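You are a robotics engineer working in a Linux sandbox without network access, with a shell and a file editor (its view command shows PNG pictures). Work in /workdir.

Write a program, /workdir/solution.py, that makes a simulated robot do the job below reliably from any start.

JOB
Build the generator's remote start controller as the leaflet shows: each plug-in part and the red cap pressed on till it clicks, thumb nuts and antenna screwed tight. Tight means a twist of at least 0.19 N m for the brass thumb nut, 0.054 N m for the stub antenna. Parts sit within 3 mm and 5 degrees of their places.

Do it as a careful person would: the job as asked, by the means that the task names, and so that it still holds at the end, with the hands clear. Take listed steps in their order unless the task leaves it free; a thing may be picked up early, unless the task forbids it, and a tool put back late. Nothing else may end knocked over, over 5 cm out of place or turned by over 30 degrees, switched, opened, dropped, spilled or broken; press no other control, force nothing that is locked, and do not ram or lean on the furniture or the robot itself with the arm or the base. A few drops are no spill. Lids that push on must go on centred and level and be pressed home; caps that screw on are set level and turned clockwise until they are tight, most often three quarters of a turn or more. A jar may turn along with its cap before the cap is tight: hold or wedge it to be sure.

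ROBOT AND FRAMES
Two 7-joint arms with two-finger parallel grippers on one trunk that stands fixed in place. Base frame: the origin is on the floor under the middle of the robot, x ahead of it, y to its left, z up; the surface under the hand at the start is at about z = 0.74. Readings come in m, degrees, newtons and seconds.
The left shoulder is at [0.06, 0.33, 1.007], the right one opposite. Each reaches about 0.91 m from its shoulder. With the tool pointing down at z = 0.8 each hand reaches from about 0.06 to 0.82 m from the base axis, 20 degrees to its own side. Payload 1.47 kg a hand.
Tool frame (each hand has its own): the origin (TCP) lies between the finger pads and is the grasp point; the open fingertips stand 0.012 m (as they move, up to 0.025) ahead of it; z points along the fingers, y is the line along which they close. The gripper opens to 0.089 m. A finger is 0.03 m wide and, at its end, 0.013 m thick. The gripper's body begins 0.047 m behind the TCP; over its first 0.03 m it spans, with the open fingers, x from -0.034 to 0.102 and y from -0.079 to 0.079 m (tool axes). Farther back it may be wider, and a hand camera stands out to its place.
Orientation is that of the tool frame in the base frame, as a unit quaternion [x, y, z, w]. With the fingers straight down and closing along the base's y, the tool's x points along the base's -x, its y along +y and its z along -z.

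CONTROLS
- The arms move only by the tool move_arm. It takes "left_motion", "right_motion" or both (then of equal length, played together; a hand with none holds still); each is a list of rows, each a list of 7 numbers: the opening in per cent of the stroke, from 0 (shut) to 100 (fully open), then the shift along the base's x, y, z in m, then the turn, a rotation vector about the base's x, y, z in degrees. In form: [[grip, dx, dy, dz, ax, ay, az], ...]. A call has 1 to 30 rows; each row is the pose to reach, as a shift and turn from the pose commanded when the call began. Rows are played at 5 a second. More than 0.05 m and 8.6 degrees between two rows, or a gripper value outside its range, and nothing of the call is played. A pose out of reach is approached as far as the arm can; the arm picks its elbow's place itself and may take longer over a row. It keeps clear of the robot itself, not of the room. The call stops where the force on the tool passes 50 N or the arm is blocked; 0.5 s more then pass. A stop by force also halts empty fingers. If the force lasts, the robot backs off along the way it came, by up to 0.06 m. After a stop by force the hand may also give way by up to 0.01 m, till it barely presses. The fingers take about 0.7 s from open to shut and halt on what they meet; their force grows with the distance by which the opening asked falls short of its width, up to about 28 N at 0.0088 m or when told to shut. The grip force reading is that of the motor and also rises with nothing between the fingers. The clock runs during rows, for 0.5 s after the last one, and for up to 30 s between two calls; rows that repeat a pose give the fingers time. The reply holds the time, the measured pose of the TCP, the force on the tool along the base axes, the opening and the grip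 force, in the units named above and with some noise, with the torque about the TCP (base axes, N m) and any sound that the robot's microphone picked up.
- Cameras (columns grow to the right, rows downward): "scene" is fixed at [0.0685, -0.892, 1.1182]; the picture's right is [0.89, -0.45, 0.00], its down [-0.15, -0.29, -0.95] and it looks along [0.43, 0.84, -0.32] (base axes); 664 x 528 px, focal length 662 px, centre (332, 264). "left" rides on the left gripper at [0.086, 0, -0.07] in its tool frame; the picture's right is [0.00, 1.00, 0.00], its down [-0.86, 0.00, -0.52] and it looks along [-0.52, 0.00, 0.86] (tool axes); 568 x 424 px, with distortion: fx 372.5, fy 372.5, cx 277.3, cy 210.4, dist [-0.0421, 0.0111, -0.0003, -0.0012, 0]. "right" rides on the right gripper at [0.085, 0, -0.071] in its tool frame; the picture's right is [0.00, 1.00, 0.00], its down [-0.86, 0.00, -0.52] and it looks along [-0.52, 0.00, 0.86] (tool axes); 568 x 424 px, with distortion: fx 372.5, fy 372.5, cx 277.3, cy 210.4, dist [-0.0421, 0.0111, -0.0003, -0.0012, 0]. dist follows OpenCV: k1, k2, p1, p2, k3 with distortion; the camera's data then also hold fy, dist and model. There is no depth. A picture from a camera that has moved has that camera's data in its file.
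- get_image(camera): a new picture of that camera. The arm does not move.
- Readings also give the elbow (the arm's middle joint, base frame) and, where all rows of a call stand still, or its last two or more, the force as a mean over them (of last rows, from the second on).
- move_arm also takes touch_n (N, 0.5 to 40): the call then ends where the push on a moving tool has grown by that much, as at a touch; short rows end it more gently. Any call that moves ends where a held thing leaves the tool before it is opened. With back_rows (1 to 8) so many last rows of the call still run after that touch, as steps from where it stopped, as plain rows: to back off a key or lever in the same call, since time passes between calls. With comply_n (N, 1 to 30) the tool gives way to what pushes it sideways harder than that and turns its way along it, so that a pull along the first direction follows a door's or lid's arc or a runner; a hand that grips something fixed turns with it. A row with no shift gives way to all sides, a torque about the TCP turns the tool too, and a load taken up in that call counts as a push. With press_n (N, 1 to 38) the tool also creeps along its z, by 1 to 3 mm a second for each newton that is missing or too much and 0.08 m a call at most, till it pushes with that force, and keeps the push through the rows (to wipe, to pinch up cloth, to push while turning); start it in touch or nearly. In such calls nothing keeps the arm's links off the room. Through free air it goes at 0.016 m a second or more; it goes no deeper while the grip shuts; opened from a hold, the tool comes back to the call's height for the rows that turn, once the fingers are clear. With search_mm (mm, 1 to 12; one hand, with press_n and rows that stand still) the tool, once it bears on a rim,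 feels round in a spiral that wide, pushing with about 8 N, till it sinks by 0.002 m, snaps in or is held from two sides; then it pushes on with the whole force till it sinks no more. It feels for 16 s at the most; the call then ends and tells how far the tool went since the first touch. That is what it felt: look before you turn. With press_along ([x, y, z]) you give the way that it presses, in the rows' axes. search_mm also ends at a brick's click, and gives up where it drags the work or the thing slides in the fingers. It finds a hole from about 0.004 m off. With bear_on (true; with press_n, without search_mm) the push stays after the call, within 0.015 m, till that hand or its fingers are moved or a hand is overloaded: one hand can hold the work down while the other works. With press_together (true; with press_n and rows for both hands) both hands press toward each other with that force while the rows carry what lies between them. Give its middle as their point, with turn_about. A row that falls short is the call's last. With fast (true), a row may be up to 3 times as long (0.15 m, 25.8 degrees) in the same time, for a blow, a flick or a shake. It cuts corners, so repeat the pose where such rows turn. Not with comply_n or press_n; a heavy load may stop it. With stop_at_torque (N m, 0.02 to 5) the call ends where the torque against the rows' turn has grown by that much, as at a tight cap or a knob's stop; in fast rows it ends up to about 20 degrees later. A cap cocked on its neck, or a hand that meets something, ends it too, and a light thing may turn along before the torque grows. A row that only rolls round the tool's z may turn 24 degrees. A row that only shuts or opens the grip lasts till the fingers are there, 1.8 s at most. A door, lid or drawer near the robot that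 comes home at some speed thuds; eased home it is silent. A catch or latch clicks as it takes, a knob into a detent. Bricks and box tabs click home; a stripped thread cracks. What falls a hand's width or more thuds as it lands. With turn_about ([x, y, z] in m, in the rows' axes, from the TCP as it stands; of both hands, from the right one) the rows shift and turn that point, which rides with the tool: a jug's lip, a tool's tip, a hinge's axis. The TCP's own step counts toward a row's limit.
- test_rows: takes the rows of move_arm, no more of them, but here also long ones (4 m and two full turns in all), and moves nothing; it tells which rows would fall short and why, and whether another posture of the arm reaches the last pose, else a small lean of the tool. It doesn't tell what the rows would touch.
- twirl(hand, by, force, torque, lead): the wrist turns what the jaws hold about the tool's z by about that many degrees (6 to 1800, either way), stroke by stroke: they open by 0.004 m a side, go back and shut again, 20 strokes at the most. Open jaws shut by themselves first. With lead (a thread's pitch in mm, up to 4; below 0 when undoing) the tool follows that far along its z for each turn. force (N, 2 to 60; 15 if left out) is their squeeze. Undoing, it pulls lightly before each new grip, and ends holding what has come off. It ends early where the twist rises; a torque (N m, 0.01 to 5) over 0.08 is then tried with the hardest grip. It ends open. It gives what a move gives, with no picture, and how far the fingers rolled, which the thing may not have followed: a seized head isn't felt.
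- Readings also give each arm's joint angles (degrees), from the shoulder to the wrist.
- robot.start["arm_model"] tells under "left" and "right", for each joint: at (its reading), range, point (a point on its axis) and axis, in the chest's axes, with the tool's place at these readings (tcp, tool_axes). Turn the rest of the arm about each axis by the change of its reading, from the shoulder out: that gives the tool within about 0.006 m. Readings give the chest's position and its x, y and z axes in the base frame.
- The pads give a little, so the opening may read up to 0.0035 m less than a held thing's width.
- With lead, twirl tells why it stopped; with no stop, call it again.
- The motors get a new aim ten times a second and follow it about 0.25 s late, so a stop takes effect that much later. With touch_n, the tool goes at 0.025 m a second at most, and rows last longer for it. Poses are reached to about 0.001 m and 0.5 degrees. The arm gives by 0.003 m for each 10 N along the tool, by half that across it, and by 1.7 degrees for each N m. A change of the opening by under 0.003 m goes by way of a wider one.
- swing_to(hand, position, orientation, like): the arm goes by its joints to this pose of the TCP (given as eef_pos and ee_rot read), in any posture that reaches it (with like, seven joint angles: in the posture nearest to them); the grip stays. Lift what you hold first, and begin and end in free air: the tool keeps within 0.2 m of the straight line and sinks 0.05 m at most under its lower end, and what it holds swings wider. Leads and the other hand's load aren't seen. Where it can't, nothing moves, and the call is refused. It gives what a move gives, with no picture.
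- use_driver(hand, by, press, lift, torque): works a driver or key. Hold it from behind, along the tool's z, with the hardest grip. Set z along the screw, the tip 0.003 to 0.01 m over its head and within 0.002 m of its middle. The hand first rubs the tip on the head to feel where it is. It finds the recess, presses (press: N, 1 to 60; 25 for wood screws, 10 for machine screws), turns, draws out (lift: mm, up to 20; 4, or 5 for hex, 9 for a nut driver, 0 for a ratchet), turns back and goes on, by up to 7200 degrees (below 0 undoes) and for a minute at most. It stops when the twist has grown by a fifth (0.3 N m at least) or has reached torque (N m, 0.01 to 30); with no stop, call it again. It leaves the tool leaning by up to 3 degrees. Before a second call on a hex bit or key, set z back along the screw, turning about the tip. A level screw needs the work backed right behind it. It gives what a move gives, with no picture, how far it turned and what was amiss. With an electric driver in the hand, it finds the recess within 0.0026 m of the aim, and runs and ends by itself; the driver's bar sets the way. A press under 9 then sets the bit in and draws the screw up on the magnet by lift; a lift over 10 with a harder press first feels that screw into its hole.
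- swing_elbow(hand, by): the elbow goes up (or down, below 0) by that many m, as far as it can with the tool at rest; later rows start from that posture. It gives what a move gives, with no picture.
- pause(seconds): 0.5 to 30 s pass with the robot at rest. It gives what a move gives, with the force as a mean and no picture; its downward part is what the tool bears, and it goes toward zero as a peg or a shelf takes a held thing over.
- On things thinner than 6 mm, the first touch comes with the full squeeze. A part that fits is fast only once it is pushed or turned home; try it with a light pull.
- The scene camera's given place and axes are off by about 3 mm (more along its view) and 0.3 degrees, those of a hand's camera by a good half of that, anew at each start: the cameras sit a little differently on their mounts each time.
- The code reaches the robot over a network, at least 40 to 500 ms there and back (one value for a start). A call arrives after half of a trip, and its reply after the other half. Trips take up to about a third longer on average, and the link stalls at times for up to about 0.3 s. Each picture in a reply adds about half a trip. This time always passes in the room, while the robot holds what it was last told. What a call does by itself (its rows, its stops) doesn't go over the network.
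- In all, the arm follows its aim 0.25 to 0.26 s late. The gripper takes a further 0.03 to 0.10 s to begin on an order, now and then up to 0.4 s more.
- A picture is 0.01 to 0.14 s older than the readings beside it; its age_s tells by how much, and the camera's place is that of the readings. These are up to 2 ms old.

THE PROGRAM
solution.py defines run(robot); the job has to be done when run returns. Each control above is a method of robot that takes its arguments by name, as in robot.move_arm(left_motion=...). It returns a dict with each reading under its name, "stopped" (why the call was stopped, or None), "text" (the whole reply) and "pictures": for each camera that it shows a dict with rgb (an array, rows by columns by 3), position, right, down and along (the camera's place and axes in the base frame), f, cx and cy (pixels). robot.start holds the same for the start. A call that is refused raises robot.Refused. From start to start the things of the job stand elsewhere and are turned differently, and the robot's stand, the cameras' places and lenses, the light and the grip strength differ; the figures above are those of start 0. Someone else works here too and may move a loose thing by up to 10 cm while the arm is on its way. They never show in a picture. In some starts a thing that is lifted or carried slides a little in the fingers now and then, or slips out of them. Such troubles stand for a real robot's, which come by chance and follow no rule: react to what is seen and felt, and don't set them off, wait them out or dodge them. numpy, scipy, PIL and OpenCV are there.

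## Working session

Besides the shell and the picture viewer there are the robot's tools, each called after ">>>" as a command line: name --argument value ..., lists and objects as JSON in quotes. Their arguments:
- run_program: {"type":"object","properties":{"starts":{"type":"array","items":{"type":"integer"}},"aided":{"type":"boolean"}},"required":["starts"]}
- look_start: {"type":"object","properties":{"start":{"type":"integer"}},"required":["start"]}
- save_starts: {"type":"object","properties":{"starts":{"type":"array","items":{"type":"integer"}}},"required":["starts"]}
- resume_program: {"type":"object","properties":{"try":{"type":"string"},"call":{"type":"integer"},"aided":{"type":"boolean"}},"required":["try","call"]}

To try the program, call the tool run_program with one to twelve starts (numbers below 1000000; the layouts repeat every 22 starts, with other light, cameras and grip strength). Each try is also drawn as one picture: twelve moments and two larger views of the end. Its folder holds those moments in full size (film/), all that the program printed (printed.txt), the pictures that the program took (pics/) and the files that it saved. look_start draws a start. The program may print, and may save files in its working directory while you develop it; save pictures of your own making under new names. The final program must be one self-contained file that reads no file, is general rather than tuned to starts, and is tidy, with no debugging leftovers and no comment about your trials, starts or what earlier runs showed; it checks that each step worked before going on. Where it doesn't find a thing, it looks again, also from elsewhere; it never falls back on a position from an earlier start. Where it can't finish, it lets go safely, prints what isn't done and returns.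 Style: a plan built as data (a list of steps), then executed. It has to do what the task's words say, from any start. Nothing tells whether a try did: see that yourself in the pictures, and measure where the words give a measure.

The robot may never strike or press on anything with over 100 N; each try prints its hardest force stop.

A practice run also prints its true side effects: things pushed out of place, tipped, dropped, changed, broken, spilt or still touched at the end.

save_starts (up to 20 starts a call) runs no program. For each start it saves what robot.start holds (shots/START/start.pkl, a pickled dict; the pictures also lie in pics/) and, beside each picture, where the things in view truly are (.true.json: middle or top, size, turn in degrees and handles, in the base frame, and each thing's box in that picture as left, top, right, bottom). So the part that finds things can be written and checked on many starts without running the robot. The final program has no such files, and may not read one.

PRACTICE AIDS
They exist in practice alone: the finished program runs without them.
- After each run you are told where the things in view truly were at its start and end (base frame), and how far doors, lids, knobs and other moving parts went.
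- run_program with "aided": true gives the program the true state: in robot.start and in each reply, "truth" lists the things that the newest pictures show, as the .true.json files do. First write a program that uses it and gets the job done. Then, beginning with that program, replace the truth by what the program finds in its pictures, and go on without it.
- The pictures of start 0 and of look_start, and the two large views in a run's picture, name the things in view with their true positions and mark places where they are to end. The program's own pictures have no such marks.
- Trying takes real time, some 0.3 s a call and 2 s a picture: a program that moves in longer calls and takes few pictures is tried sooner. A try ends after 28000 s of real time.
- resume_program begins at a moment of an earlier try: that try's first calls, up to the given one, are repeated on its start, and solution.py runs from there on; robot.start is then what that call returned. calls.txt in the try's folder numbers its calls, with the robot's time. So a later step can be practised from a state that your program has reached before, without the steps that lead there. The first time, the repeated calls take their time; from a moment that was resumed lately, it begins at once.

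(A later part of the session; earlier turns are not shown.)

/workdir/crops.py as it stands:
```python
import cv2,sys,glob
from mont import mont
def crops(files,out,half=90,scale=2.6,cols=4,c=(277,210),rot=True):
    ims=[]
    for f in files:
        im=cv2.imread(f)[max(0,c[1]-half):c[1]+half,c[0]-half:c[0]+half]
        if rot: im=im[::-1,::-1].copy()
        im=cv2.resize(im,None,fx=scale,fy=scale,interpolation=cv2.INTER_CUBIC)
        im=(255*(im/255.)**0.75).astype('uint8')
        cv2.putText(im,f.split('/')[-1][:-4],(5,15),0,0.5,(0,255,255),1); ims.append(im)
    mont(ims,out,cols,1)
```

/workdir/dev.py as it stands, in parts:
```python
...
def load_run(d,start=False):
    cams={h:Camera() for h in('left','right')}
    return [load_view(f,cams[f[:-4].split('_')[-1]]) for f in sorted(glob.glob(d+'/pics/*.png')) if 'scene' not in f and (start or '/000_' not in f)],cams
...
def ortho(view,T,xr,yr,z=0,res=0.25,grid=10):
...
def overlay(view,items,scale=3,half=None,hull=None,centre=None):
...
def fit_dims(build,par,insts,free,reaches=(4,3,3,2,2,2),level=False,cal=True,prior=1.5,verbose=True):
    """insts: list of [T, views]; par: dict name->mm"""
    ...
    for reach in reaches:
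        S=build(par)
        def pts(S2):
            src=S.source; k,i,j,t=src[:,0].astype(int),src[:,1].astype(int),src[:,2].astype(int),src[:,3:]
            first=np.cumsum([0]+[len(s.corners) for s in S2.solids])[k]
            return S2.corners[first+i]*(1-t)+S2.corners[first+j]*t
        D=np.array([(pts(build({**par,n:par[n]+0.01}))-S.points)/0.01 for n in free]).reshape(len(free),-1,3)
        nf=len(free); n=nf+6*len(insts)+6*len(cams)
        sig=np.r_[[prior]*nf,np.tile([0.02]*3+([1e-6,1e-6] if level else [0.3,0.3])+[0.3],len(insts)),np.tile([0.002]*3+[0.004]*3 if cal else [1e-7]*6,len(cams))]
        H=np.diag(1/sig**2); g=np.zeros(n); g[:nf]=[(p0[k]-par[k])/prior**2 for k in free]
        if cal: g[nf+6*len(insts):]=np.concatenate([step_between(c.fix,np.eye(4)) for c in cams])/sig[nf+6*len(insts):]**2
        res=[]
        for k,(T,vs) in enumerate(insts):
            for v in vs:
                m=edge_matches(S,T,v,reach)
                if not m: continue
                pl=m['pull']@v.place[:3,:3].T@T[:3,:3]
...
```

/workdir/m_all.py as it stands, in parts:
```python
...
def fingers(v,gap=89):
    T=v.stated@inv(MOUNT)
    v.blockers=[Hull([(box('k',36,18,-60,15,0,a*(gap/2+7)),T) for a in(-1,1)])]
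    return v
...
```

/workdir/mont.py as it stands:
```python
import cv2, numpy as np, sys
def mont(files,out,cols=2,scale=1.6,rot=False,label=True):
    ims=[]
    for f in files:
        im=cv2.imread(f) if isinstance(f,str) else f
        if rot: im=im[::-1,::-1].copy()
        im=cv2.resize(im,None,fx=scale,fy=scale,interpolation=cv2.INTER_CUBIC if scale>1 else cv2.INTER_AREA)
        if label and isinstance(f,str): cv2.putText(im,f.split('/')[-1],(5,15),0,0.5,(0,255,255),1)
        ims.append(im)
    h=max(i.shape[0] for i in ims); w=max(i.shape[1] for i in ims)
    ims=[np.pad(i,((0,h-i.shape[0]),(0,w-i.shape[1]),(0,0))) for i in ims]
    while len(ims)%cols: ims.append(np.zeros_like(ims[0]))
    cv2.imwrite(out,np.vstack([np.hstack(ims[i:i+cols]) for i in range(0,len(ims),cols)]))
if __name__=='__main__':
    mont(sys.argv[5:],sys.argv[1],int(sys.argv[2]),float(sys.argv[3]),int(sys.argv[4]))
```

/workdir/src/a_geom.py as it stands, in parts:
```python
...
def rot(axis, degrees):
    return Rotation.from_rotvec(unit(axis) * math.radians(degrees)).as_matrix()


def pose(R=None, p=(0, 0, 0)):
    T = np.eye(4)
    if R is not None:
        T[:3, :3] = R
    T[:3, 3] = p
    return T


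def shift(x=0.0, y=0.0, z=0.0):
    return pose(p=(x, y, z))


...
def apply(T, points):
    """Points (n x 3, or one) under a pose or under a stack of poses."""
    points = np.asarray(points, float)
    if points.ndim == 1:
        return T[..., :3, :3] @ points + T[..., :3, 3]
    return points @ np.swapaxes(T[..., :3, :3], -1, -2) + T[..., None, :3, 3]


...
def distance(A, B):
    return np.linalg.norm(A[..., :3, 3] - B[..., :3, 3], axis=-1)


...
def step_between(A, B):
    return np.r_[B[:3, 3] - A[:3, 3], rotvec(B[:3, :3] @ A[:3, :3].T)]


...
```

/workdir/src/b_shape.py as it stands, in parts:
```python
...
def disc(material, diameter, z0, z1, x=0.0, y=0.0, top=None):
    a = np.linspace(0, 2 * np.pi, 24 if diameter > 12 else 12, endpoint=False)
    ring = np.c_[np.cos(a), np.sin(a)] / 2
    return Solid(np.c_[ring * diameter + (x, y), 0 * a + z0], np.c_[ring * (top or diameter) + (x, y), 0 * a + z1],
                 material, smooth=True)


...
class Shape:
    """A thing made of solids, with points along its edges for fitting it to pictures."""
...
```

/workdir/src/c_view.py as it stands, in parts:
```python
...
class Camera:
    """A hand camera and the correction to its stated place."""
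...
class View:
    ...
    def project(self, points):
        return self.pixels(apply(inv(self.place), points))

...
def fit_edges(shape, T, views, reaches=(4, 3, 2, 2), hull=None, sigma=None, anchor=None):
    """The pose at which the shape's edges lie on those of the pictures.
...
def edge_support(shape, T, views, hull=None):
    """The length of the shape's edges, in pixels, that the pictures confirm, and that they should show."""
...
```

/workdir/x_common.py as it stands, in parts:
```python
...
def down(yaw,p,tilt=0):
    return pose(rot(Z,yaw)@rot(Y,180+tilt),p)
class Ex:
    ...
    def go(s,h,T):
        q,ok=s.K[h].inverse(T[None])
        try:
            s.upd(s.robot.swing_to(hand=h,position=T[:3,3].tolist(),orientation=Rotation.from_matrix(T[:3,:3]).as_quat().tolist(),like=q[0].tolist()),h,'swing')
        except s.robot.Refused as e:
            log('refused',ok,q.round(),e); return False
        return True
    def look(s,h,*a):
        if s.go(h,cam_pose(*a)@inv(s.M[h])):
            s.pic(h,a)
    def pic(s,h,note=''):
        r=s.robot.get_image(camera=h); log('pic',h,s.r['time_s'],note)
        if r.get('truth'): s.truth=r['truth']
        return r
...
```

View /workdir/v/a.png

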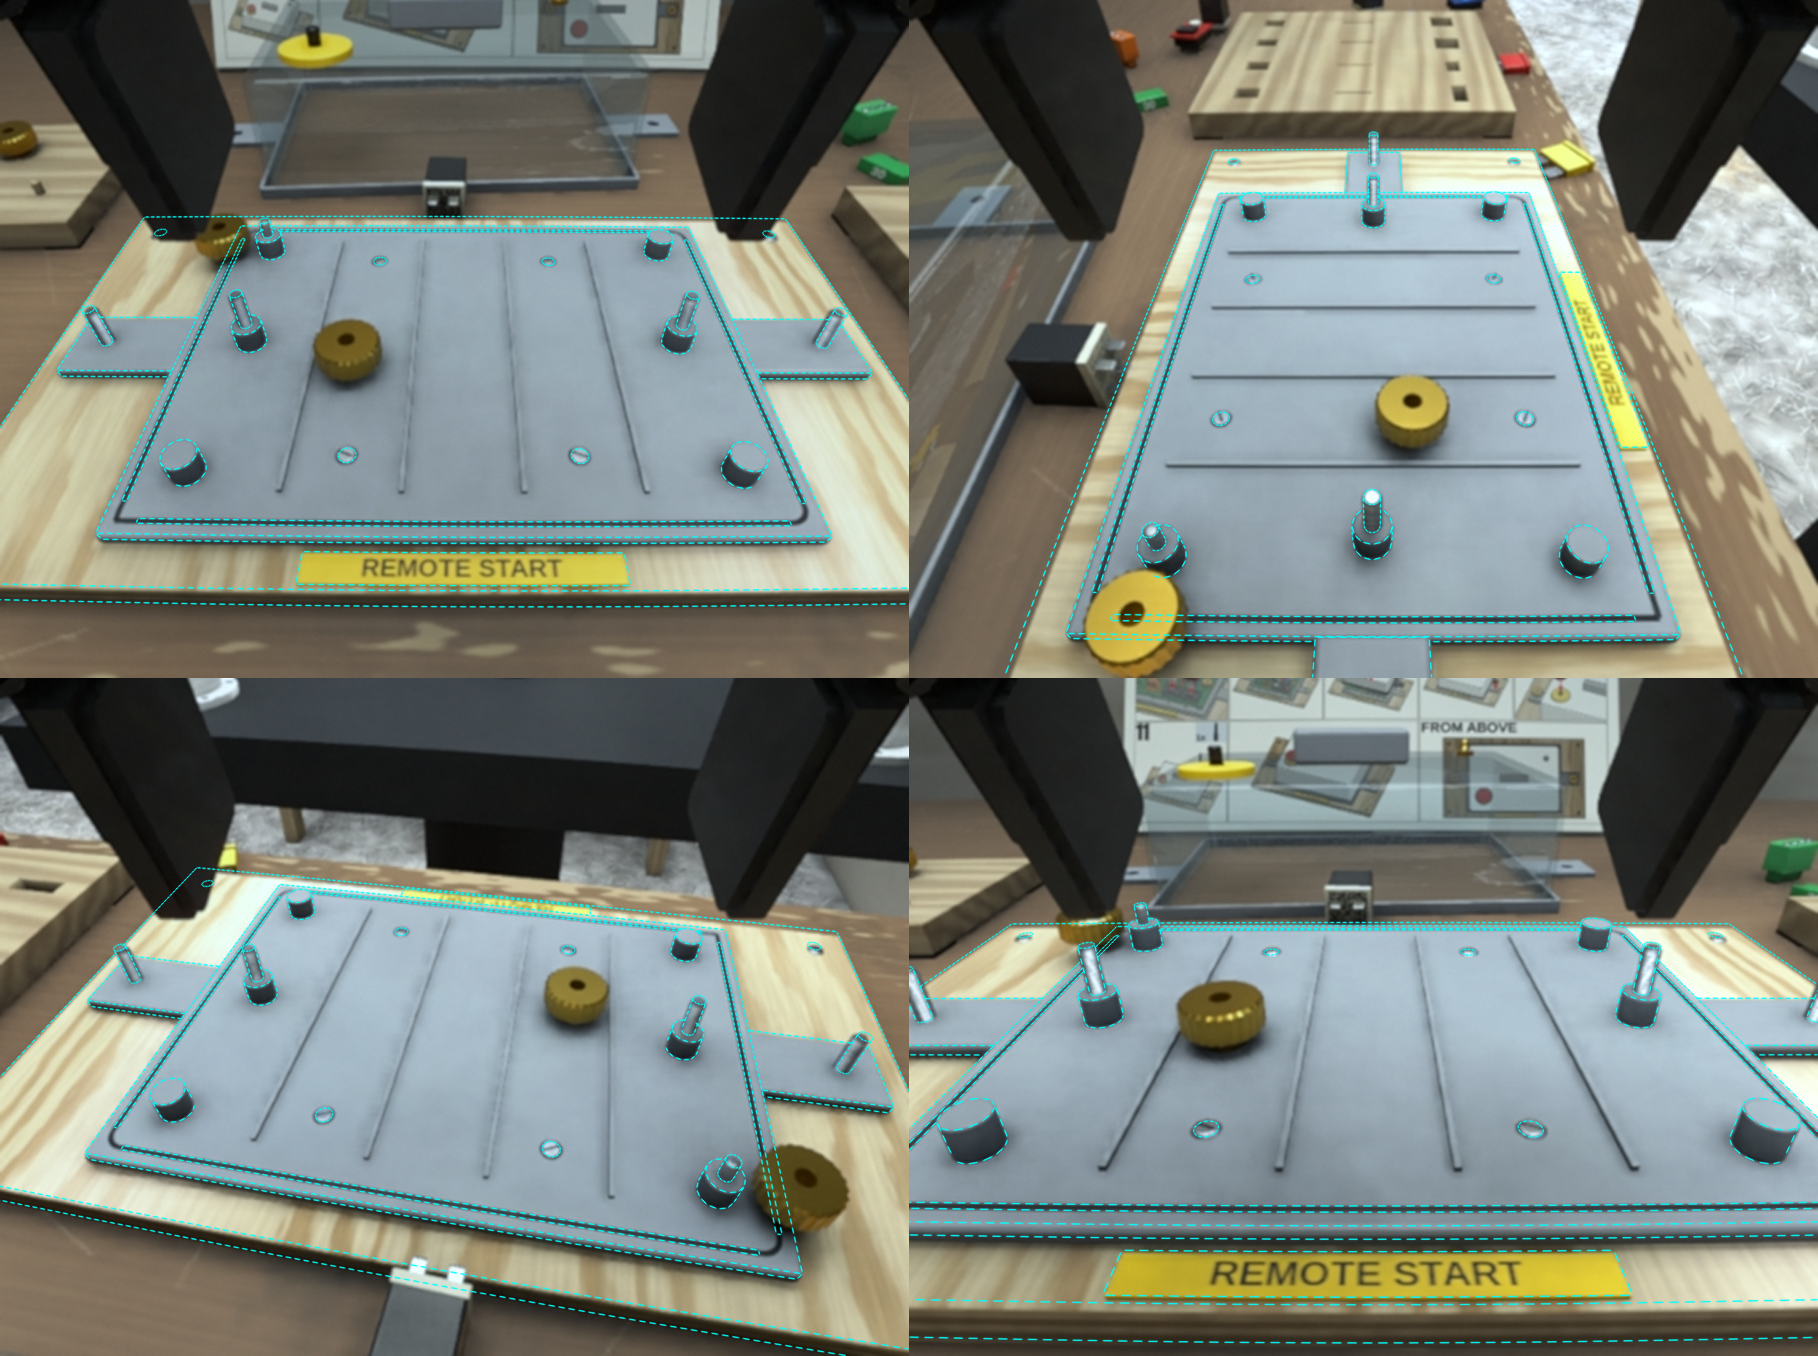

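```bash
cd /workdir && cat > x_cal.py <<'EOF'
def run(robot):
    e=Ex(robot)
    bx,by=0.495,0.05
    def cal(h,s):
        for k,(d,el,az) in enumerate(((0.24,45,0),(0.28,88,-s*45),(0.25,45,-s*90),(0.28,88,-s*135),(0.25,55,-s*170),(0.22,70,-s*90),(0.2,30,0),(0.3,65,s*60))):
            e.look(h,[bx,by,0.755],d,el,az)
            if k<3:
                robot.pause(seconds=1.0); e.pic(h)
    e.go('left',down(-30,(0.4,0.4,1.05)))
    cal('right',-1)
    e.go('right',down(30,(0.4,-0.4,1.05)))
    cal('left',1)
EOF
cat src/a_geom.py src/kin.py x_common.py x_cal.py > solution.py
```

```text
(no output)
```

>>> run_program --starts '[44,66]' --aided true

```text
start 44: the program ran to its end; ended at 78 s after 45 calls; force stops 0; side effects: none; picture: runs/007_start44/film.png
truly, at the start (base frame, m): circuit board middle [0.454, 0.464, 0.755], turned -179.0 degrees; clear cover middle [0.725, 0.062, 0.785], turned -87.0 degrees; cube relay middle [0.647, -0.394, 0.76], turned -2.0 degrees; cube relay middle [0.721, -0.15, 0.76], turned -165.0 degrees; cube relay middle [0.615, 0.061, 0.754], turned 87.0 degrees; cube relay middle [0.502, -0.438, 0.76], turned 30.0 degrees; yellow blade fuse middle [0.377, -0.125, 0.744], turned -155.0 degrees; green blade fuse middle [0.672, -0.228, 0.744], turned 120.0 degrees; red blade fuse middle [0.383, -0.293, 0.744], turned -179.0 degrees; blue blade fuse middle [0.468, -0.409, 0.744], turned -158.0 degrees; green terminal block middle [0.715, -0.227, 0.753], turned 114.0 degrees; orange terminal block middle [0.709, -0.306, 0.753], turned -39.0 degrees; blue wireless module middle [0.404, -0.443, 0.75], turned -158.0 degrees; red timer module middle [0.659, -0.346, 0.75], turned -101.0 degrees; stub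 antenna middle [0.669, 0.423, 0.8], turned -88.0 degrees; red mushroom cap middle [0.736, 0.469, 0.752], turned 96.0 degrees
truly, at the end (base frame, m): circuit board middle [0.454, 0.464, 0.755], turned -179.0 degrees; clear cover middle [0.725, 0.062, 0.785], turned -87.0 degrees; cube relay middle [0.647, -0.394, 0.76], turned -2.0 degrees; cube relay middle [0.721, -0.15, 0.76], turned -165.0 degrees; cube relay middle [0.615, 0.061, 0.754], turned 87.0 degrees; cube relay middle [0.502, -0.438, 0.76], turned 30.0 degrees; yellow blade fuse middle [0.377, -0.125, 0.744], turned -155.0 degrees; green blade fuse middle [0.672, -0.228, 0.744], turned 120.0 degrees; red blade fuse middle [0.383, -0.293, 0.744], turned -179.0 degrees; blue blade fuse middle [0.468, -0.409, 0.744], turned -158.0 degrees; green terminal block middle [0.715, -0.227, 0.753], turned 114.0 degrees; orange terminal block middle [0.709, -0.306, 0.753], turned -39.0 degrees; blue wireless module middle [0.404, -0.443, 0.75], turned -158.0 degrees; red timer module middle [0.659, -0.346, 0.75], turned -101.0 degrees; brass thumb nut middle [0.557, 0.165, 0.765], turned 37.0 degrees; brass thumb nut middle [0.376, 0.304, 0.747], turned 169.0 degrees

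start 66: the program ran to its end; ended at 74 s after 45 calls; force stops 0; side effects: none; picture: runs/007_start66/film.png
truly, at the start (base frame, m): circuit board middle [0.454, 0.464, 0.755], turned -179.0 degrees; clear cover middle [0.725, 0.062, 0.785], turned -87.0 degrees; cube relay middle [0.647, -0.394, 0.76], turned -2.0 degrees; cube relay middle [0.721, -0.15, 0.76], turned -165.0 degrees; cube relay middle [0.615, 0.061, 0.754], turned 87.0 degrees; cube relay middle [0.502, -0.438, 0.76], turned 30.0 degrees; yellow blade fuse middle [0.377, -0.125, 0.744], turned -155.0 degrees; green blade fuse middle [0.672, -0.228, 0.744], turned 120.0 degrees; red blade fuse middle [0.383, -0.293, 0.744], turned -179.0 degrees; blue blade fuse middle [0.468, -0.409, 0.744], turned -158.0 degrees; green terminal block middle [0.715, -0.227, 0.753], turned 114.0 degrees; orange terminal block middle [0.709, -0.306, 0.753], turned -39.0 degrees; blue wireless module middle [0.404, -0.443, 0.75], turned -158.0 degrees; red timer module middle [0.659, -0.346, 0.75], turned -101.0 degrees; stub antenna middle [0.669, 0.423, 0.8], turned -88.0 degrees; red mushroom cap middle [0.736, 0.469, 0.752], turned 96.0 degrees
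truly, at the end (base frame, m): circuit board middle [0.454, 0.464, 0.755], turned -179.0 degrees; clear cover middle [0.725, 0.062, 0.785], turned -87.0 degrees; cube relay middle [0.647, -0.394, 0.76], turned -2.0 degrees; cube relay middle [0.721, -0.15, 0.76], turned -165.0 degrees; cube relay middle [0.615, 0.061, 0.754], turned 87.0 degrees; cube relay middle [0.502, -0.438, 0.76], turned 30.0 degrees; yellow blade fuse middle [0.377, -0.125, 0.744], turned -155.0 degrees; green blade fuse middle [0.672, -0.228, 0.744], turned 120.0 degrees; red blade fuse middle [0.383, -0.293, 0.744], turned -179.0 degrees; blue blade fuse middle [0.468, -0.409, 0.744], turned -158.0 degrees; green terminal block middle [0.715, -0.227, 0.753], turned 114.0 degrees; orange terminal block middle [0.709, -0.306, 0.753], turned -39.0 degrees; blue wireless module middle [0.404, -0.443, 0.75], turned -158.0 degrees; red timer module middle [0.659, -0.346, 0.75], turned -101.0 degrees; brass thumb nut middle [0.557, 0.165, 0.765], turned 37.0 degrees; brass thumb nut middle [0.376, 0.304, 0.747], turned 169.0 degrees
```

```bash
cd /workdir && python - <<'EOF'
s=open('t1.py').read()
open('t_ridge.py','w').write(s[:s.index('for lens in')])
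EOF
cat > t1.py <<'EOF'
exec(open('t_ridge.py').read())
for st in (44,66):
    V,c=load_run('runs/007_start%d'%st); V=[fingers(v) for v in V]
    for h in('right','left'):
        vs=[v for v in V if h in v.name]
        for a,b in((0,1),(2,3),(4,5)):
            sh=cv2.phaseCorrelate(vs[a].rgb[:250].mean(2),vs[b].rgb[:250].mean(2))[0]
            print('   ',np.round(sh,2),step_between(vs[a].stated,vs[b].stated)*np.r_[[1000]*3,[57.3]*3])
        ridge_fit([vs[i] for i in (1,3,5,6,7,8,9,10)],c[h])
EOF
OMP_NUM_THREADS=1 python t1.py
```

```text
    [ 0.9  -0.32] [ 0.1   -0.3    0.1    0.003 -0.016  0.007]
    [ -0.69 -20.13] [ 169.3   -176.1      7.1      0.138    0.157   90.396]
    [-0.02  8.12] [  5.    169.8   102.8   -40.578 -17.242  42.441]Traceback (most recent call last):
  File "/workdir/t1.py", line 9, in <module>
    ridge_fit([vs[i] for i in (1,3,5,6,7,8,9,10)],c[h])
               ~~^^^
IndexError: list index out of range
```

```bash
cd /workdir && cut -c1-170 runs/007_start44/log.txt | head -24; ls runs/007_start44/pics/*.png | xargs -n1 basename | tr '\n' ' '; cat runs/007_start44/calls.txt | head
```

```text
swing left 6.1 None p [0.4, 0.3998, 1.0499] F [0.2, 0.2, -0.3] T [0.01, 0.04, 0.01] gap 0.0885 0.0 []
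swing right 8.7 None p [0.425, 0.0506, 0.8769] F [-0.1, 0.5, 0.3] T [-0.03, 0.0, -0.01] gap 0.0889 0.0 []
pic right 8.7 ([0.495, 0.05, 0.755], 0.24, 45, 0)
pic right 8.7 
refused [False] [[  54.   34.  -11.  136. -169.   76.   -2.]] it found no way there; nothing moved
pic right 8.7 
swing right 18.4 None p [0.4947, -0.0265, 0.8845] F [0.4, -0.4, 0.0] T [0.01, 0.0, 0.0] gap 0.0889 0.0 []
pic right 18.4 ([0.495, 0.05, 0.755], 0.25, 45, 90)
pic right 18.4 
swing right 22.6 None p [0.4724, 0.073, 0.9318] F [1.2, -0.2, 0.0] T [0.0, -0.04, -0.01] gap 0.0889 0.1 []
pic right 22.6 ([0.495, 0.05, 0.755], 0.28, 88, 135)
swing right 25.0 None p [0.5465, 0.0417, 0.8958] F [0.9, -0.3, 0.0] T [0.04, 0.0, 0.03] gap 0.0889 0.0 []
pic right 25.0 ([0.495, 0.05, 0.755], 0.25, 55, 170)
swing right 28.0 None p [0.4952, 0.0456, 0.8771] F [-0.1, 0.2, -0.3] T [0.0, 0.02, 0.0] gap 0.0889 0.1 []
pic right 28.0 ([0.495, 0.05, 0.755], 0.22, 70, 90)
swing right 33.6 None p [0.4311, 0.0494, 0.835] F [-0.7, -0.7, -0.4] T [-0.02, -0.02, 0.0] gap 0.0889 0.0 []
pic right 33.6 ([0.495, 0.05, 0.755], 0.2, 30, 0)
swing right 35.9 None p [0.47, 0.0919, 0.9476] F [-0.3, 0.3, -1.1] T [-0.01, 0.0, 0.0] gap 0.0889 0.1 []
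pic right 35.9 ([0.495, 0.05, 0.755], 0.3, 65, -60)
swing right 40.7 None p [0.3998, -0.4003, 1.0501] F [0.2, -0.6, -0.1] T [0.03, -0.02, 0.03] gap 0.0889 0.0 []
swing left 46.4 None p [0.4254, 0.0498, 0.877] F [0.2, 0.1, 0.2] T [0.01, 0.01, -0.01] gap 0.0885 0.1 []
pic left 46.4 ([0.495, 0.05, 0.755], 0.24, 45, 0)
pic left 46.4 
swing left 51.3 None p [0.5173, 0.0278, 0.9317] F [-0.3, 1.0, 0.4] T [0.02, 0.01, 0.01] gap 0.0885 0.0 []
000_left.png 000_right.png 000_scene.png 004_right.png 006_right.png 010_right.png 013_right.png 015_right.png 017_right.png 020_right.png 022_right.png 025_right.png 027_right.png 032_left.png 034_left.png 036_left.png 039_left.png 042_left.png 044_left.png 046_left.png 049_left.png 051_left.png 054_left.png 056_left.png 1 6.1 s swing_to
2 8.7 s swing_to
3 8.8 s get_image
4 10.6 s pause
5 10.8 s get_image
6 12.8 s pause
7 13.0 s get_image
8 18.4 s swing_to
9 18.6 s get_image
10 20.4 s pause
```

```bash
cd /workdir && cat > t1.py <<'EOF'
exec(open('t_ridge.py').read())
for st in (44,66):
    V,c=load_run('runs/007_start%d'%st); V=[fingers(v) for v in V]
    for h in('right','left'):
        vs=[v for v in V if h in v.name]; keep=[]
        for a,b in zip(vs,vs[1:]+[None]):
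            if b is not None and distance(a.stated,b.stated)<0.003:
                g=lambda v:v.rgb[20:250,60:500].mean(2).astype(np.float32)
                W=cv2.findTransformECC(g(a),g(b),np.eye(2,3,dtype=np.float32),cv2.MOTION_TRANSLATION)[1][:,2]
                P=apply(T0,[0,0,0.016]); print('   ',W.round(2),(b.project(P)-a.project(P)).round(2),json.load(open(a.name[:-3]+'json'))['age_s'],step_between(a.stated,b.stated)*np.r_[[1000]*3,[57.3]*3])
            else: keep.append(a)
        ridge_fit(keep,c[h])
EOF
OMP_NUM_THREADS=1 python t1.py
```

```text
    [ 0.93 -0.41] [ 0.42 -0.33] 0.116 [ 0.1   -0.3    0.1    0.003 -0.016  0.007]
    [-0.   -0.02] [0. 0.] 0.103 [ 0.     0.     0.     0.002 -0.    -0.002]
    [-0.05 -0.19] [-0.11 -0.21] 0.091 [ 0.     0.1    0.1    0.    -0.017  0.04 ]
[0.14, 0.28, 0.07, 0.21, 0.17, 1.36, 0.11] [145, 160, 154, 153, 120, 142, 160]
0.18 [494.57  49.88 742.  ] -90.58 [ 0.715  1.302 -4.31   0.133 -0.335  0.541] 
    [-0.46 -0.31] [-0.19 -0.16] 0.098 [ 0.1    0.     0.    -0.01  -0.008  0.05 ]
    [-0.18  0.04] [0.08 0.06] 0.121 [-0.2   -0.1    0.     0.019 -0.026  0.001]
    [-0.18  0.03] [ 0.   -0.11] 0.122 [ 0.1   -0.1    0.     0.    -0.    -0.033]
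[0.32, 0.06, 0.19, 0.06, 0.1, 0.15, 0.82, 0.09] [146, 156, 160, 155, 156, 120, 145, 160]
0.12 [495.07  49.6  741.9 ] -90.2 [-0.082  0.127 -1.803 -0.095 -0.148  0.164] 
    [ 0.26 -0.77] [ 0.36 -0.45] 0.044 [ 0.2   -0.3    0.1    0.007 -0.018  0.017]
    [-0.06 -0.02] [-0.   -0.03] 0.024 [ 0.     0.     0.     0.    -0.004  0.   ]
    [-0.11 -0.06] [-0.17 -0.11] 0.03 [ 0.     0.1    0.    -0.    -0.004  0.04 ]
[0.15, 0.12, 0.06, 0.09, 0.11, 0.41, 0.07] [148, 160, 152, 150, 119, 140, 158]
0.11 [495.43  49.91 742.04] -89.88 [-2.495  2.079 -0.397  0.034  0.04  -0.178] 
    [-0.5  -0.31] [-0.41 -0.17] 0.053 [ 0.2    0.1    0.    -0.012  0.008  0.066]
    [0.17 0.11] [0.13 0.03] 0.032 [-0.2   -0.2    0.     0.031 -0.024 -0.011]
    [-0.07 -0.28] [-0.03 -0.21] 0.054 [ 0.1   -0.1    0.1    0.    -0.012 -0.038]
[0.15, 0.13, 0.11, 0.24, 0.14, 0.13, 0.25, 0.14] [159, 157, 160, 159, 157, 118, 142, 160]
0.16 [495.33  50.68 741.16] -89.82 [-0.665  0.107  4.59  -0.241 -0.031 -0.118] 
```

```bash
cd /workdir && cat > t1.py <<'EOF'
exec(open('t_ridge.py').read())
F={}
for st,h in((22,'right'),(44,'right'),(66,'left')):
    V,c=load_run('runs/006_start%d'%st); V=[fingers(v) for v in V]; ridge_fit(V[:5],c[h]); F[st]=c[h].fix
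    print([(i,v.name[-13:-10]) for i,v in enumerate(V)])
pickle.dump(F,open('fix.pkl','wb'))
from crops import crops
crops(sorted(glob.glob('runs/006_start22/pics/0*_right.png'))[14:]+sorted(glob.glob('runs/006_start44/pics/0*_right.png'))[6:],'v/b.png',half=66,scale=2.3,cols=6)
EOF
OMP_NUM_THREADS=1 python t1.py
```

```text
[0.15, 0.16, 0.27, 0.12, 0.26] [160, 160, 160, 160, 141]
0.17 [495.05  49.51 741.49] -89.82 [-0.664  0.799  1.908 -0.053  0.154 -0.036] 
[(0, '005'), (1, '008'), (2, '011'), (3, '013'), (4, '016'), (5, '018'), (6, '021'), (7, '023'), (8, '026'), (9, '028'), (10, '031'), (11, '033'), (12, '035'), (13, '038'), (14, '040'), (15, '043'), (16, '045'), (17, '048'), (18, '050'), (19, '053'), (20, '055'), (21, '058'), (22, '061'), (23, '063'), (24, '065'), (25, '068'), (26, '070')]
[0.17, 0.13, 0.67, 0.13, 0.28] [160, 155, 160, 158, 144]
0.19 [494.46  49.65 741.39] -90.02 [ 0.109  0.836 -3.899  0.135 -0.19  -0.014] 
[(0, '005'), (1, '008'), (2, '011'), (3, '013'), (4, '016'), (5, '019'), (6, '021'), (7, '023'), (8, '026'), (9, '028'), (10, '031'), (11, '034'), (12, '037'), (13, '040'), (14, '043'), (15, '045'), (16, '047'), (17, '050'), (18, '052'), (19, '056')]
[0.08, 0.19, 0.13, 0.13, 0.26] [160, 160, 160, 160, 141]
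0.13 [495.36  50.76 741.45] -90.13 [ 0.13   0.267  4.423 -0.225 -0.254  0.125] 
[(0, '/00'), (1, '/00'), (2, '/01'), (3, '/01'), (4, '/01'), (5, '/01'), (6, '/02'), (7, '/02'), (8, '/02'), (9, '/02'), (10, '/03'), (11, '/03'), (12, '/03'), (13, '/03'), (14, '/04'), (15, '/04'), (16, '/04'), (17, '/04'), (18, '/05'), (19, '/05'), (20, '/05'), (21, '/05'), (22, '/06'), (23, '/06'), (24, '/06'), (25, '/06')]
```

View /workdir/v/b.png

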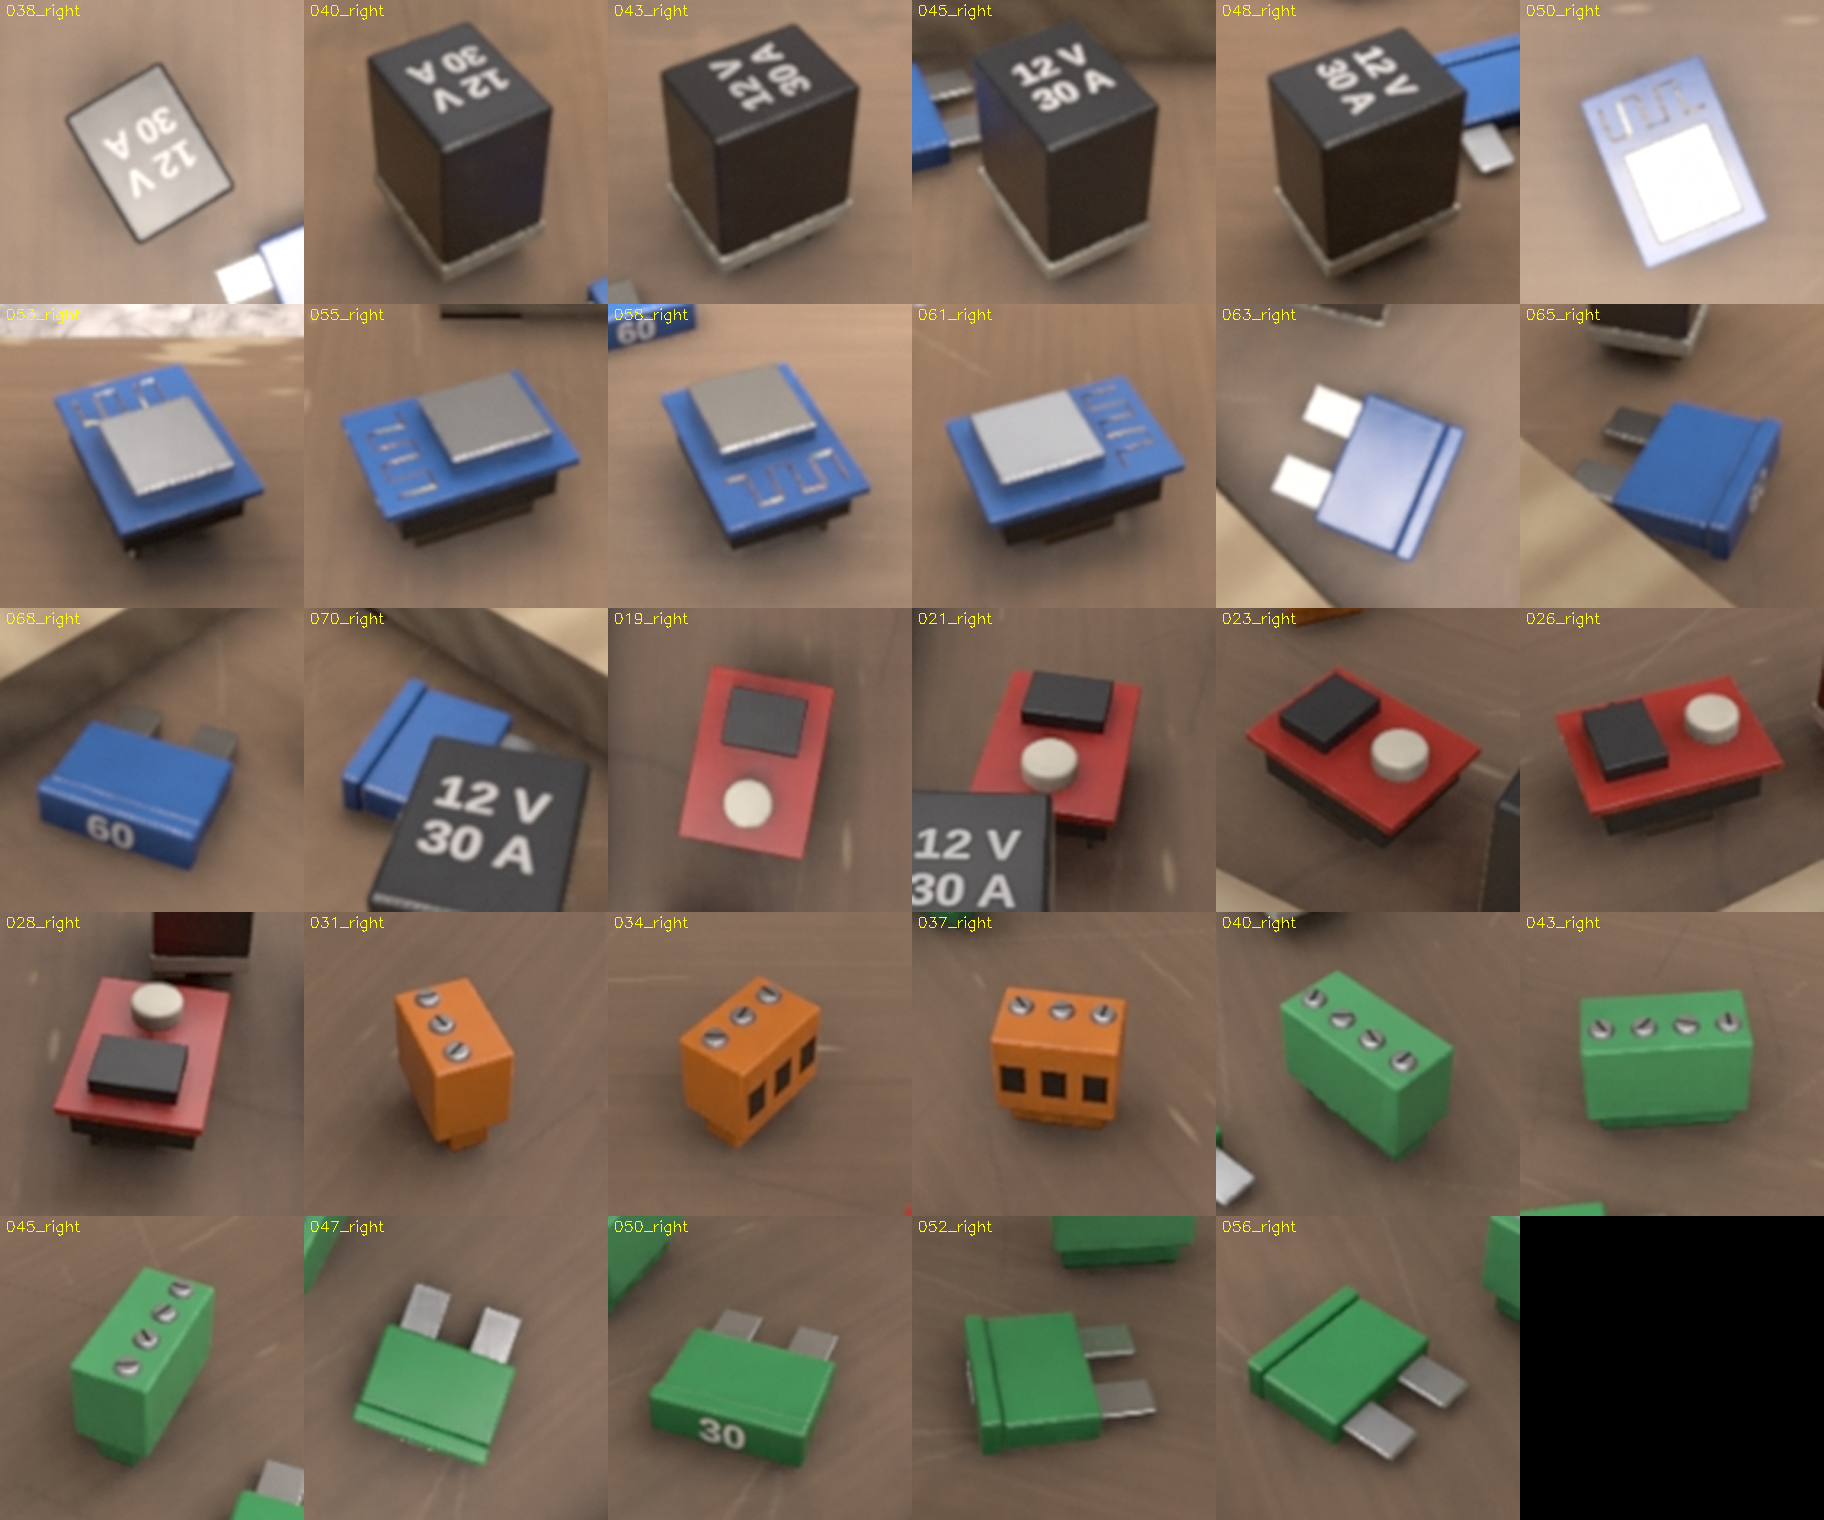

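```bash
cd /workdir && cat >> m_all.py <<'EOF'
def relay(p):
    s=[box('k',p['w'],p['d'],p['sk'],p['h']),box('c',p['w2'],p['d2'],0,p['sk'])]
    s+=[box('m',p['bw'],p['bt'],-p['bl'],0,a*5.6,b*7) for a in(-1,1) for b in(-1,1)]
    return Shape(s,1.5)
prel=dict(w=22,d=28,sk=3,h=32,w2=22.8,d2=28.8,bw=5,bt=1,bl=8)
def fuse(p):
    s=[box('f',p['t'],p['w'],0,p['h1']),box('f',p['t2'],p['w2'],p['h1'],p['h'])]
    s+=[box('m',p['bt'],p['bw'],-p['bl'],0,0,b*p['by']) for b in(-1,1)]
    return Shape(s,1.5)
pfu=dict(t=8,w=29.3,h1=18.5,h=21.5,t2=9.4,w2=30,bt=1,bw=8,bl=11.5,by=8)
def tb(p):
    n=p['n']; s=[box('f',p['w'],p['d'],0,p['h']),box('f',p['pw'],p['pd'],-p['pl'],0)]
    for i in range(n):
        x=(i-(n-1)/2)*p['pitch']
        s.append(disc('m',p['sd'],p['h'],p['h']+.05,x,p['sy']))
        s.append(box('k',p['hw'],.05,p['h0'],p['h1'],x,-p['d']/2-.025))
    return Shape(s,1.5)
ptb={n:dict(n=n,w=7.6*n,d=15,h=18,pw=7.6*n-4,pd=7.4,pl=7.5,pitch=7.6,sd=4.6,sy=0,hw=4.4,h0=3,h1=10) for n in(3,4)}
def module(p):
    z=p['hh']+p['t']
    s=[box('k',p['hw'],p['hd'],0,p['hh']),box('f',p['w'],p['d'],p['hh'],z),box('m',p['cw'],p['cd'],z,z+p['ch'],p['cx'],p['cy'])]
    s+=[box('m',p['l1'],p['bt'],-p['bl'],0,0,p['by']),box('m',p['l2'],p['bt'],-p['bl'],0,0,-p['by'])]
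    if 'kd' in p: s.append(disc('w',p['kd'],z,z+p['kh'],p['kx'],p['ky']))
    return Shape(s,1.5)
pmb=dict(hw=32,hd=22,hh=8,t=1.8,w=36,d=26,cw=18,cd=18,ch=3.5,cx=-6,cy=0,l1=24,l2=14,bt=1.5,bl=7.5,by=8)
pmr=dict(pmb,cw=12,cd=16,ch=3.2,cx=-8,kd=10,kh=4,kx=9,ky=0)
def own(vs,fix):
    out=[]
    for v in vs:
        v.stated=v.stated@fix; v.camera=Camera(); out.append(v)
    return out
EOF
sed -i 's/np.tile(\[0.002\]\*3+\[0.004\]\*3 if cal/np.tile(([0.002]*3+[0.004]*3 if cal is True else [cal]*3+[1e-6]*3) if cal/; s/^        if cal:$/        if cal is True:/' dev.py
cat > t1.py <<'EOF'
exec(open('m_all.py').read())
F=pickle.load(open('fix.pkl','rb'))
V={st:own([fingers(v) for v in load_run('runs/006_start%d'%st)[0]],F[st]) for st in (22,44)}
ims=[];out={}
def go(name,build,p,T,vs,fixed=(),level=True,show=(1,2)):
    print(name); T=fit_edges(build(p),T,vs,(5,4,3,3),sigma=[.003]*3+([1e-4]*2 if level else [.1,.1])+[.1])
    I=[[T,vs]]; q=fit_dims(build,p,I,[k for k in p if k not in fixed],level=level,cal=0.0003,prior=1,reaches=(3,3,2,2,2,2))
    out[name]=q
    for i in show: ims.append(overlay(vs[i],[(build(q),I[0][0])],3.4,62)[::-1,::-1])
go('relay',relay,prel,pose(rot(Z,30),(0.502,-0.438,0.748)),V[22][13:18],('bw','bt','bl'))
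go('blue',module,pmb,pose(rot(Z,-158),(0.404,-0.443,0.7475)),V[22][18:23],('bl',))
go('red',module,pmr,pose(rot(Z,-101),(0.659,-0.346,0.7475)),V[44][5:10],('bl',),show=(2,3))
go('orange',tb,ptb[3],pose(rot(Z,-39),(0.709,-0.306,0.748)),V[44][10:13],('n',))
go('green',tb,ptb[4],pose(rot(Z,114),(0.715,-0.227,0.748)),V[44][13:16],('n',))
for yaw in (120,):
  R=rot(Z,yaw)@rot(Y,87)
  for R in (rot(Z,yaw)@rot(Y,87),rot(Z,yaw)@rot(Y,-87),rot(Z,yaw+90)@rot(Y,87),rot(Z,yaw+90)@rot(Y,-87)):
    T=pose(R,(0.672,-0.228,0.7445))@shift(0,0,-0.005); print(np.divide(*edge_support(fuse(pfu),fit_edges(fuse(pfu),T,V[44][16:]),V[44][16:])))
mont(ims,'v/a.png',4,1); pickle.dump(out,open('dims1.pkl','wb'))
EOF
time OMP_NUM_THREADS=1 python t1.py
```

```text
relay
median miss 0.341 w=20.94, d=27.29, sk=4.55, h=32.97, w2=21.13, d2=27.56
  pose [ 502.01 -438.16  746.06] 30.02 0.0
blue
median miss 0.538 hw=30.31, hd=22.19, hh=8.91, t=0.30, w=36.00, d=26.00, cw=17.94, cd=17.58, ch=3.96, cx=-5.83, cy=0.06, l1=23.91, l2=14.05, bt=1.05, by=7.84
  pose [ 404.16 -443.22  746.95] -157.49 0.0
red
median miss 0.176 hw=30.97, hd=22.85, hh=7.80, t=1.63, w=36.03, d=25.95, cw=11.88, cd=15.92, ch=3.73, cx=-8.09, cy=0.17, l1=23.80, l2=13.68, bt=0.88, by=7.78, kd=9.87, kh=3.75, kx=9.03, ky=0.01
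  pose [ 658.51 -345.93  746.64] -101.15 0.0
orange
median miss 0.17 w=22.56, d=14.76, h=17.15, pw=18.52, pd=7.55, pl=6.89, pitch=7.61, sd=3.63, sy=0.72, hw=4.67, h0=4.42, h1=11.29
  pose [ 708.55 -305.94  747.99] -39.3 0.0
green
median miss 0.183 w=30.24, d=14.86, h=17.17, pw=26.14, pd=7.69, pl=7.53, pitch=7.74, sd=3.45, sy=0.26, hw=4.40, h0=3.00, h1=10.00
  pose [ 714.79 -226.92  747.68] 114.58 0.0
0.42238766420894347
0.13042014072554925
0.1493877081097603
0.13857745571051877
real	0m9.822s
user	0m9.633s
sys	0m0.168s
```

View /workdir/v/a.png

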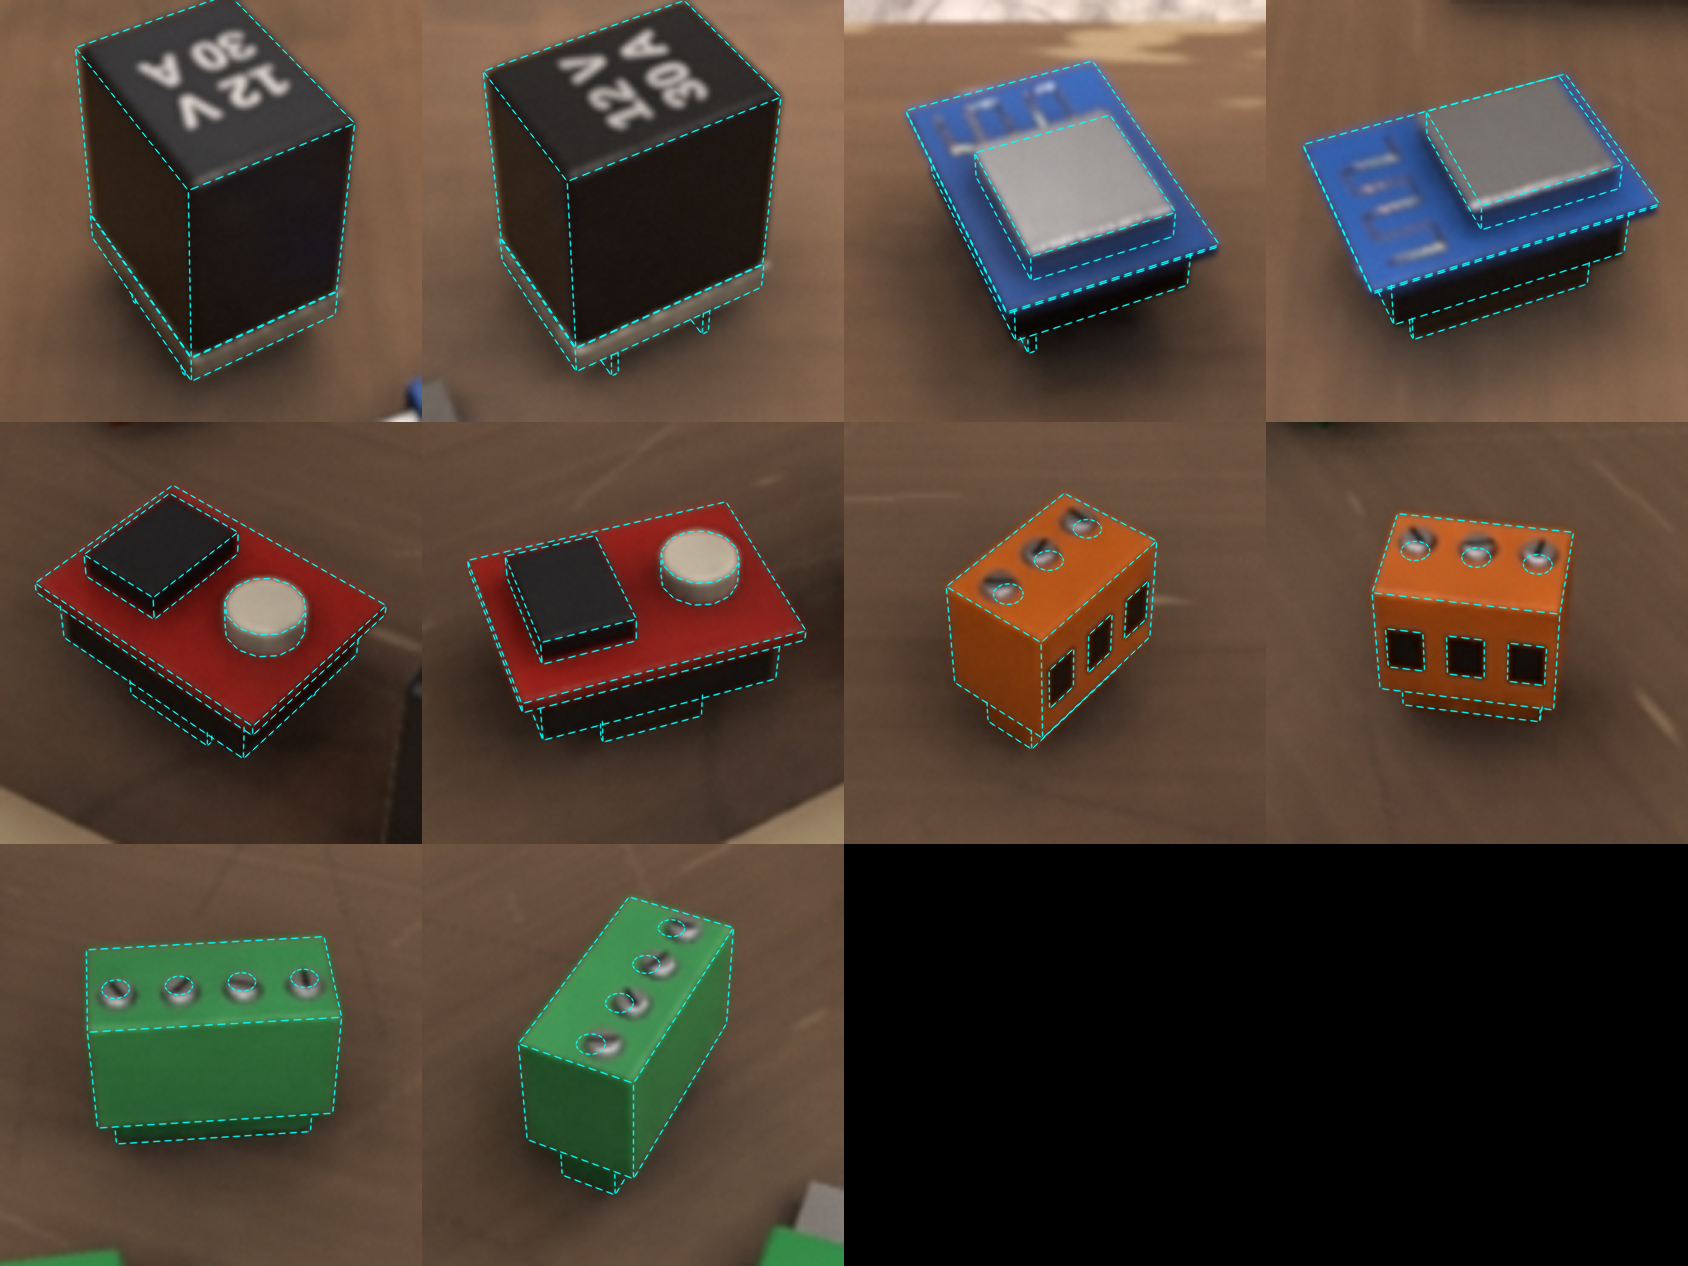

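```bash
cd /workdir && cat > t2.py <<'EOF'
exec(open('m_all.py').read())
F=pickle.load(open('fix.pkl','rb'))
V={st:own([fingers(v) for v in load_run('runs/006_start%d'%st)[0]],F[st]) for st in (22,66)}
Tt=pose(rot(Z,-90),(0.51,-0.27,0.74))
a=ortho(V[22][5],Tt,(-140,140),(-140,140),18,0.33,20)
b=ortho(V[22][11],Tt,(-140,140),(-140,140),18,0.33,20)
Tp=pose(rot(Z,-75),(0.65,0.35,0.74))
c=ortho(V[66][17],Tp,(-140,140),(-70,70),18,0.33,20)
Tc=pose(rot(Z,-87),(0.725,0.062,0.74))
d=ortho(V[66][18],Tc,(-180,180),(-100,100),4,0.43,20)
e=ortho(V[66][18],Tc,(-180,180),(-100,100),74,0.43,20)
mont([a,b,np.vstack([c[:,:838],d[:,:838]]),e],'v/a.png',2,1)
EOF
time OMP_NUM_THREADS=1 python t2.py
```

```text
real	0m2.097s
user	0m1.375s
sys	0m0.742s
```

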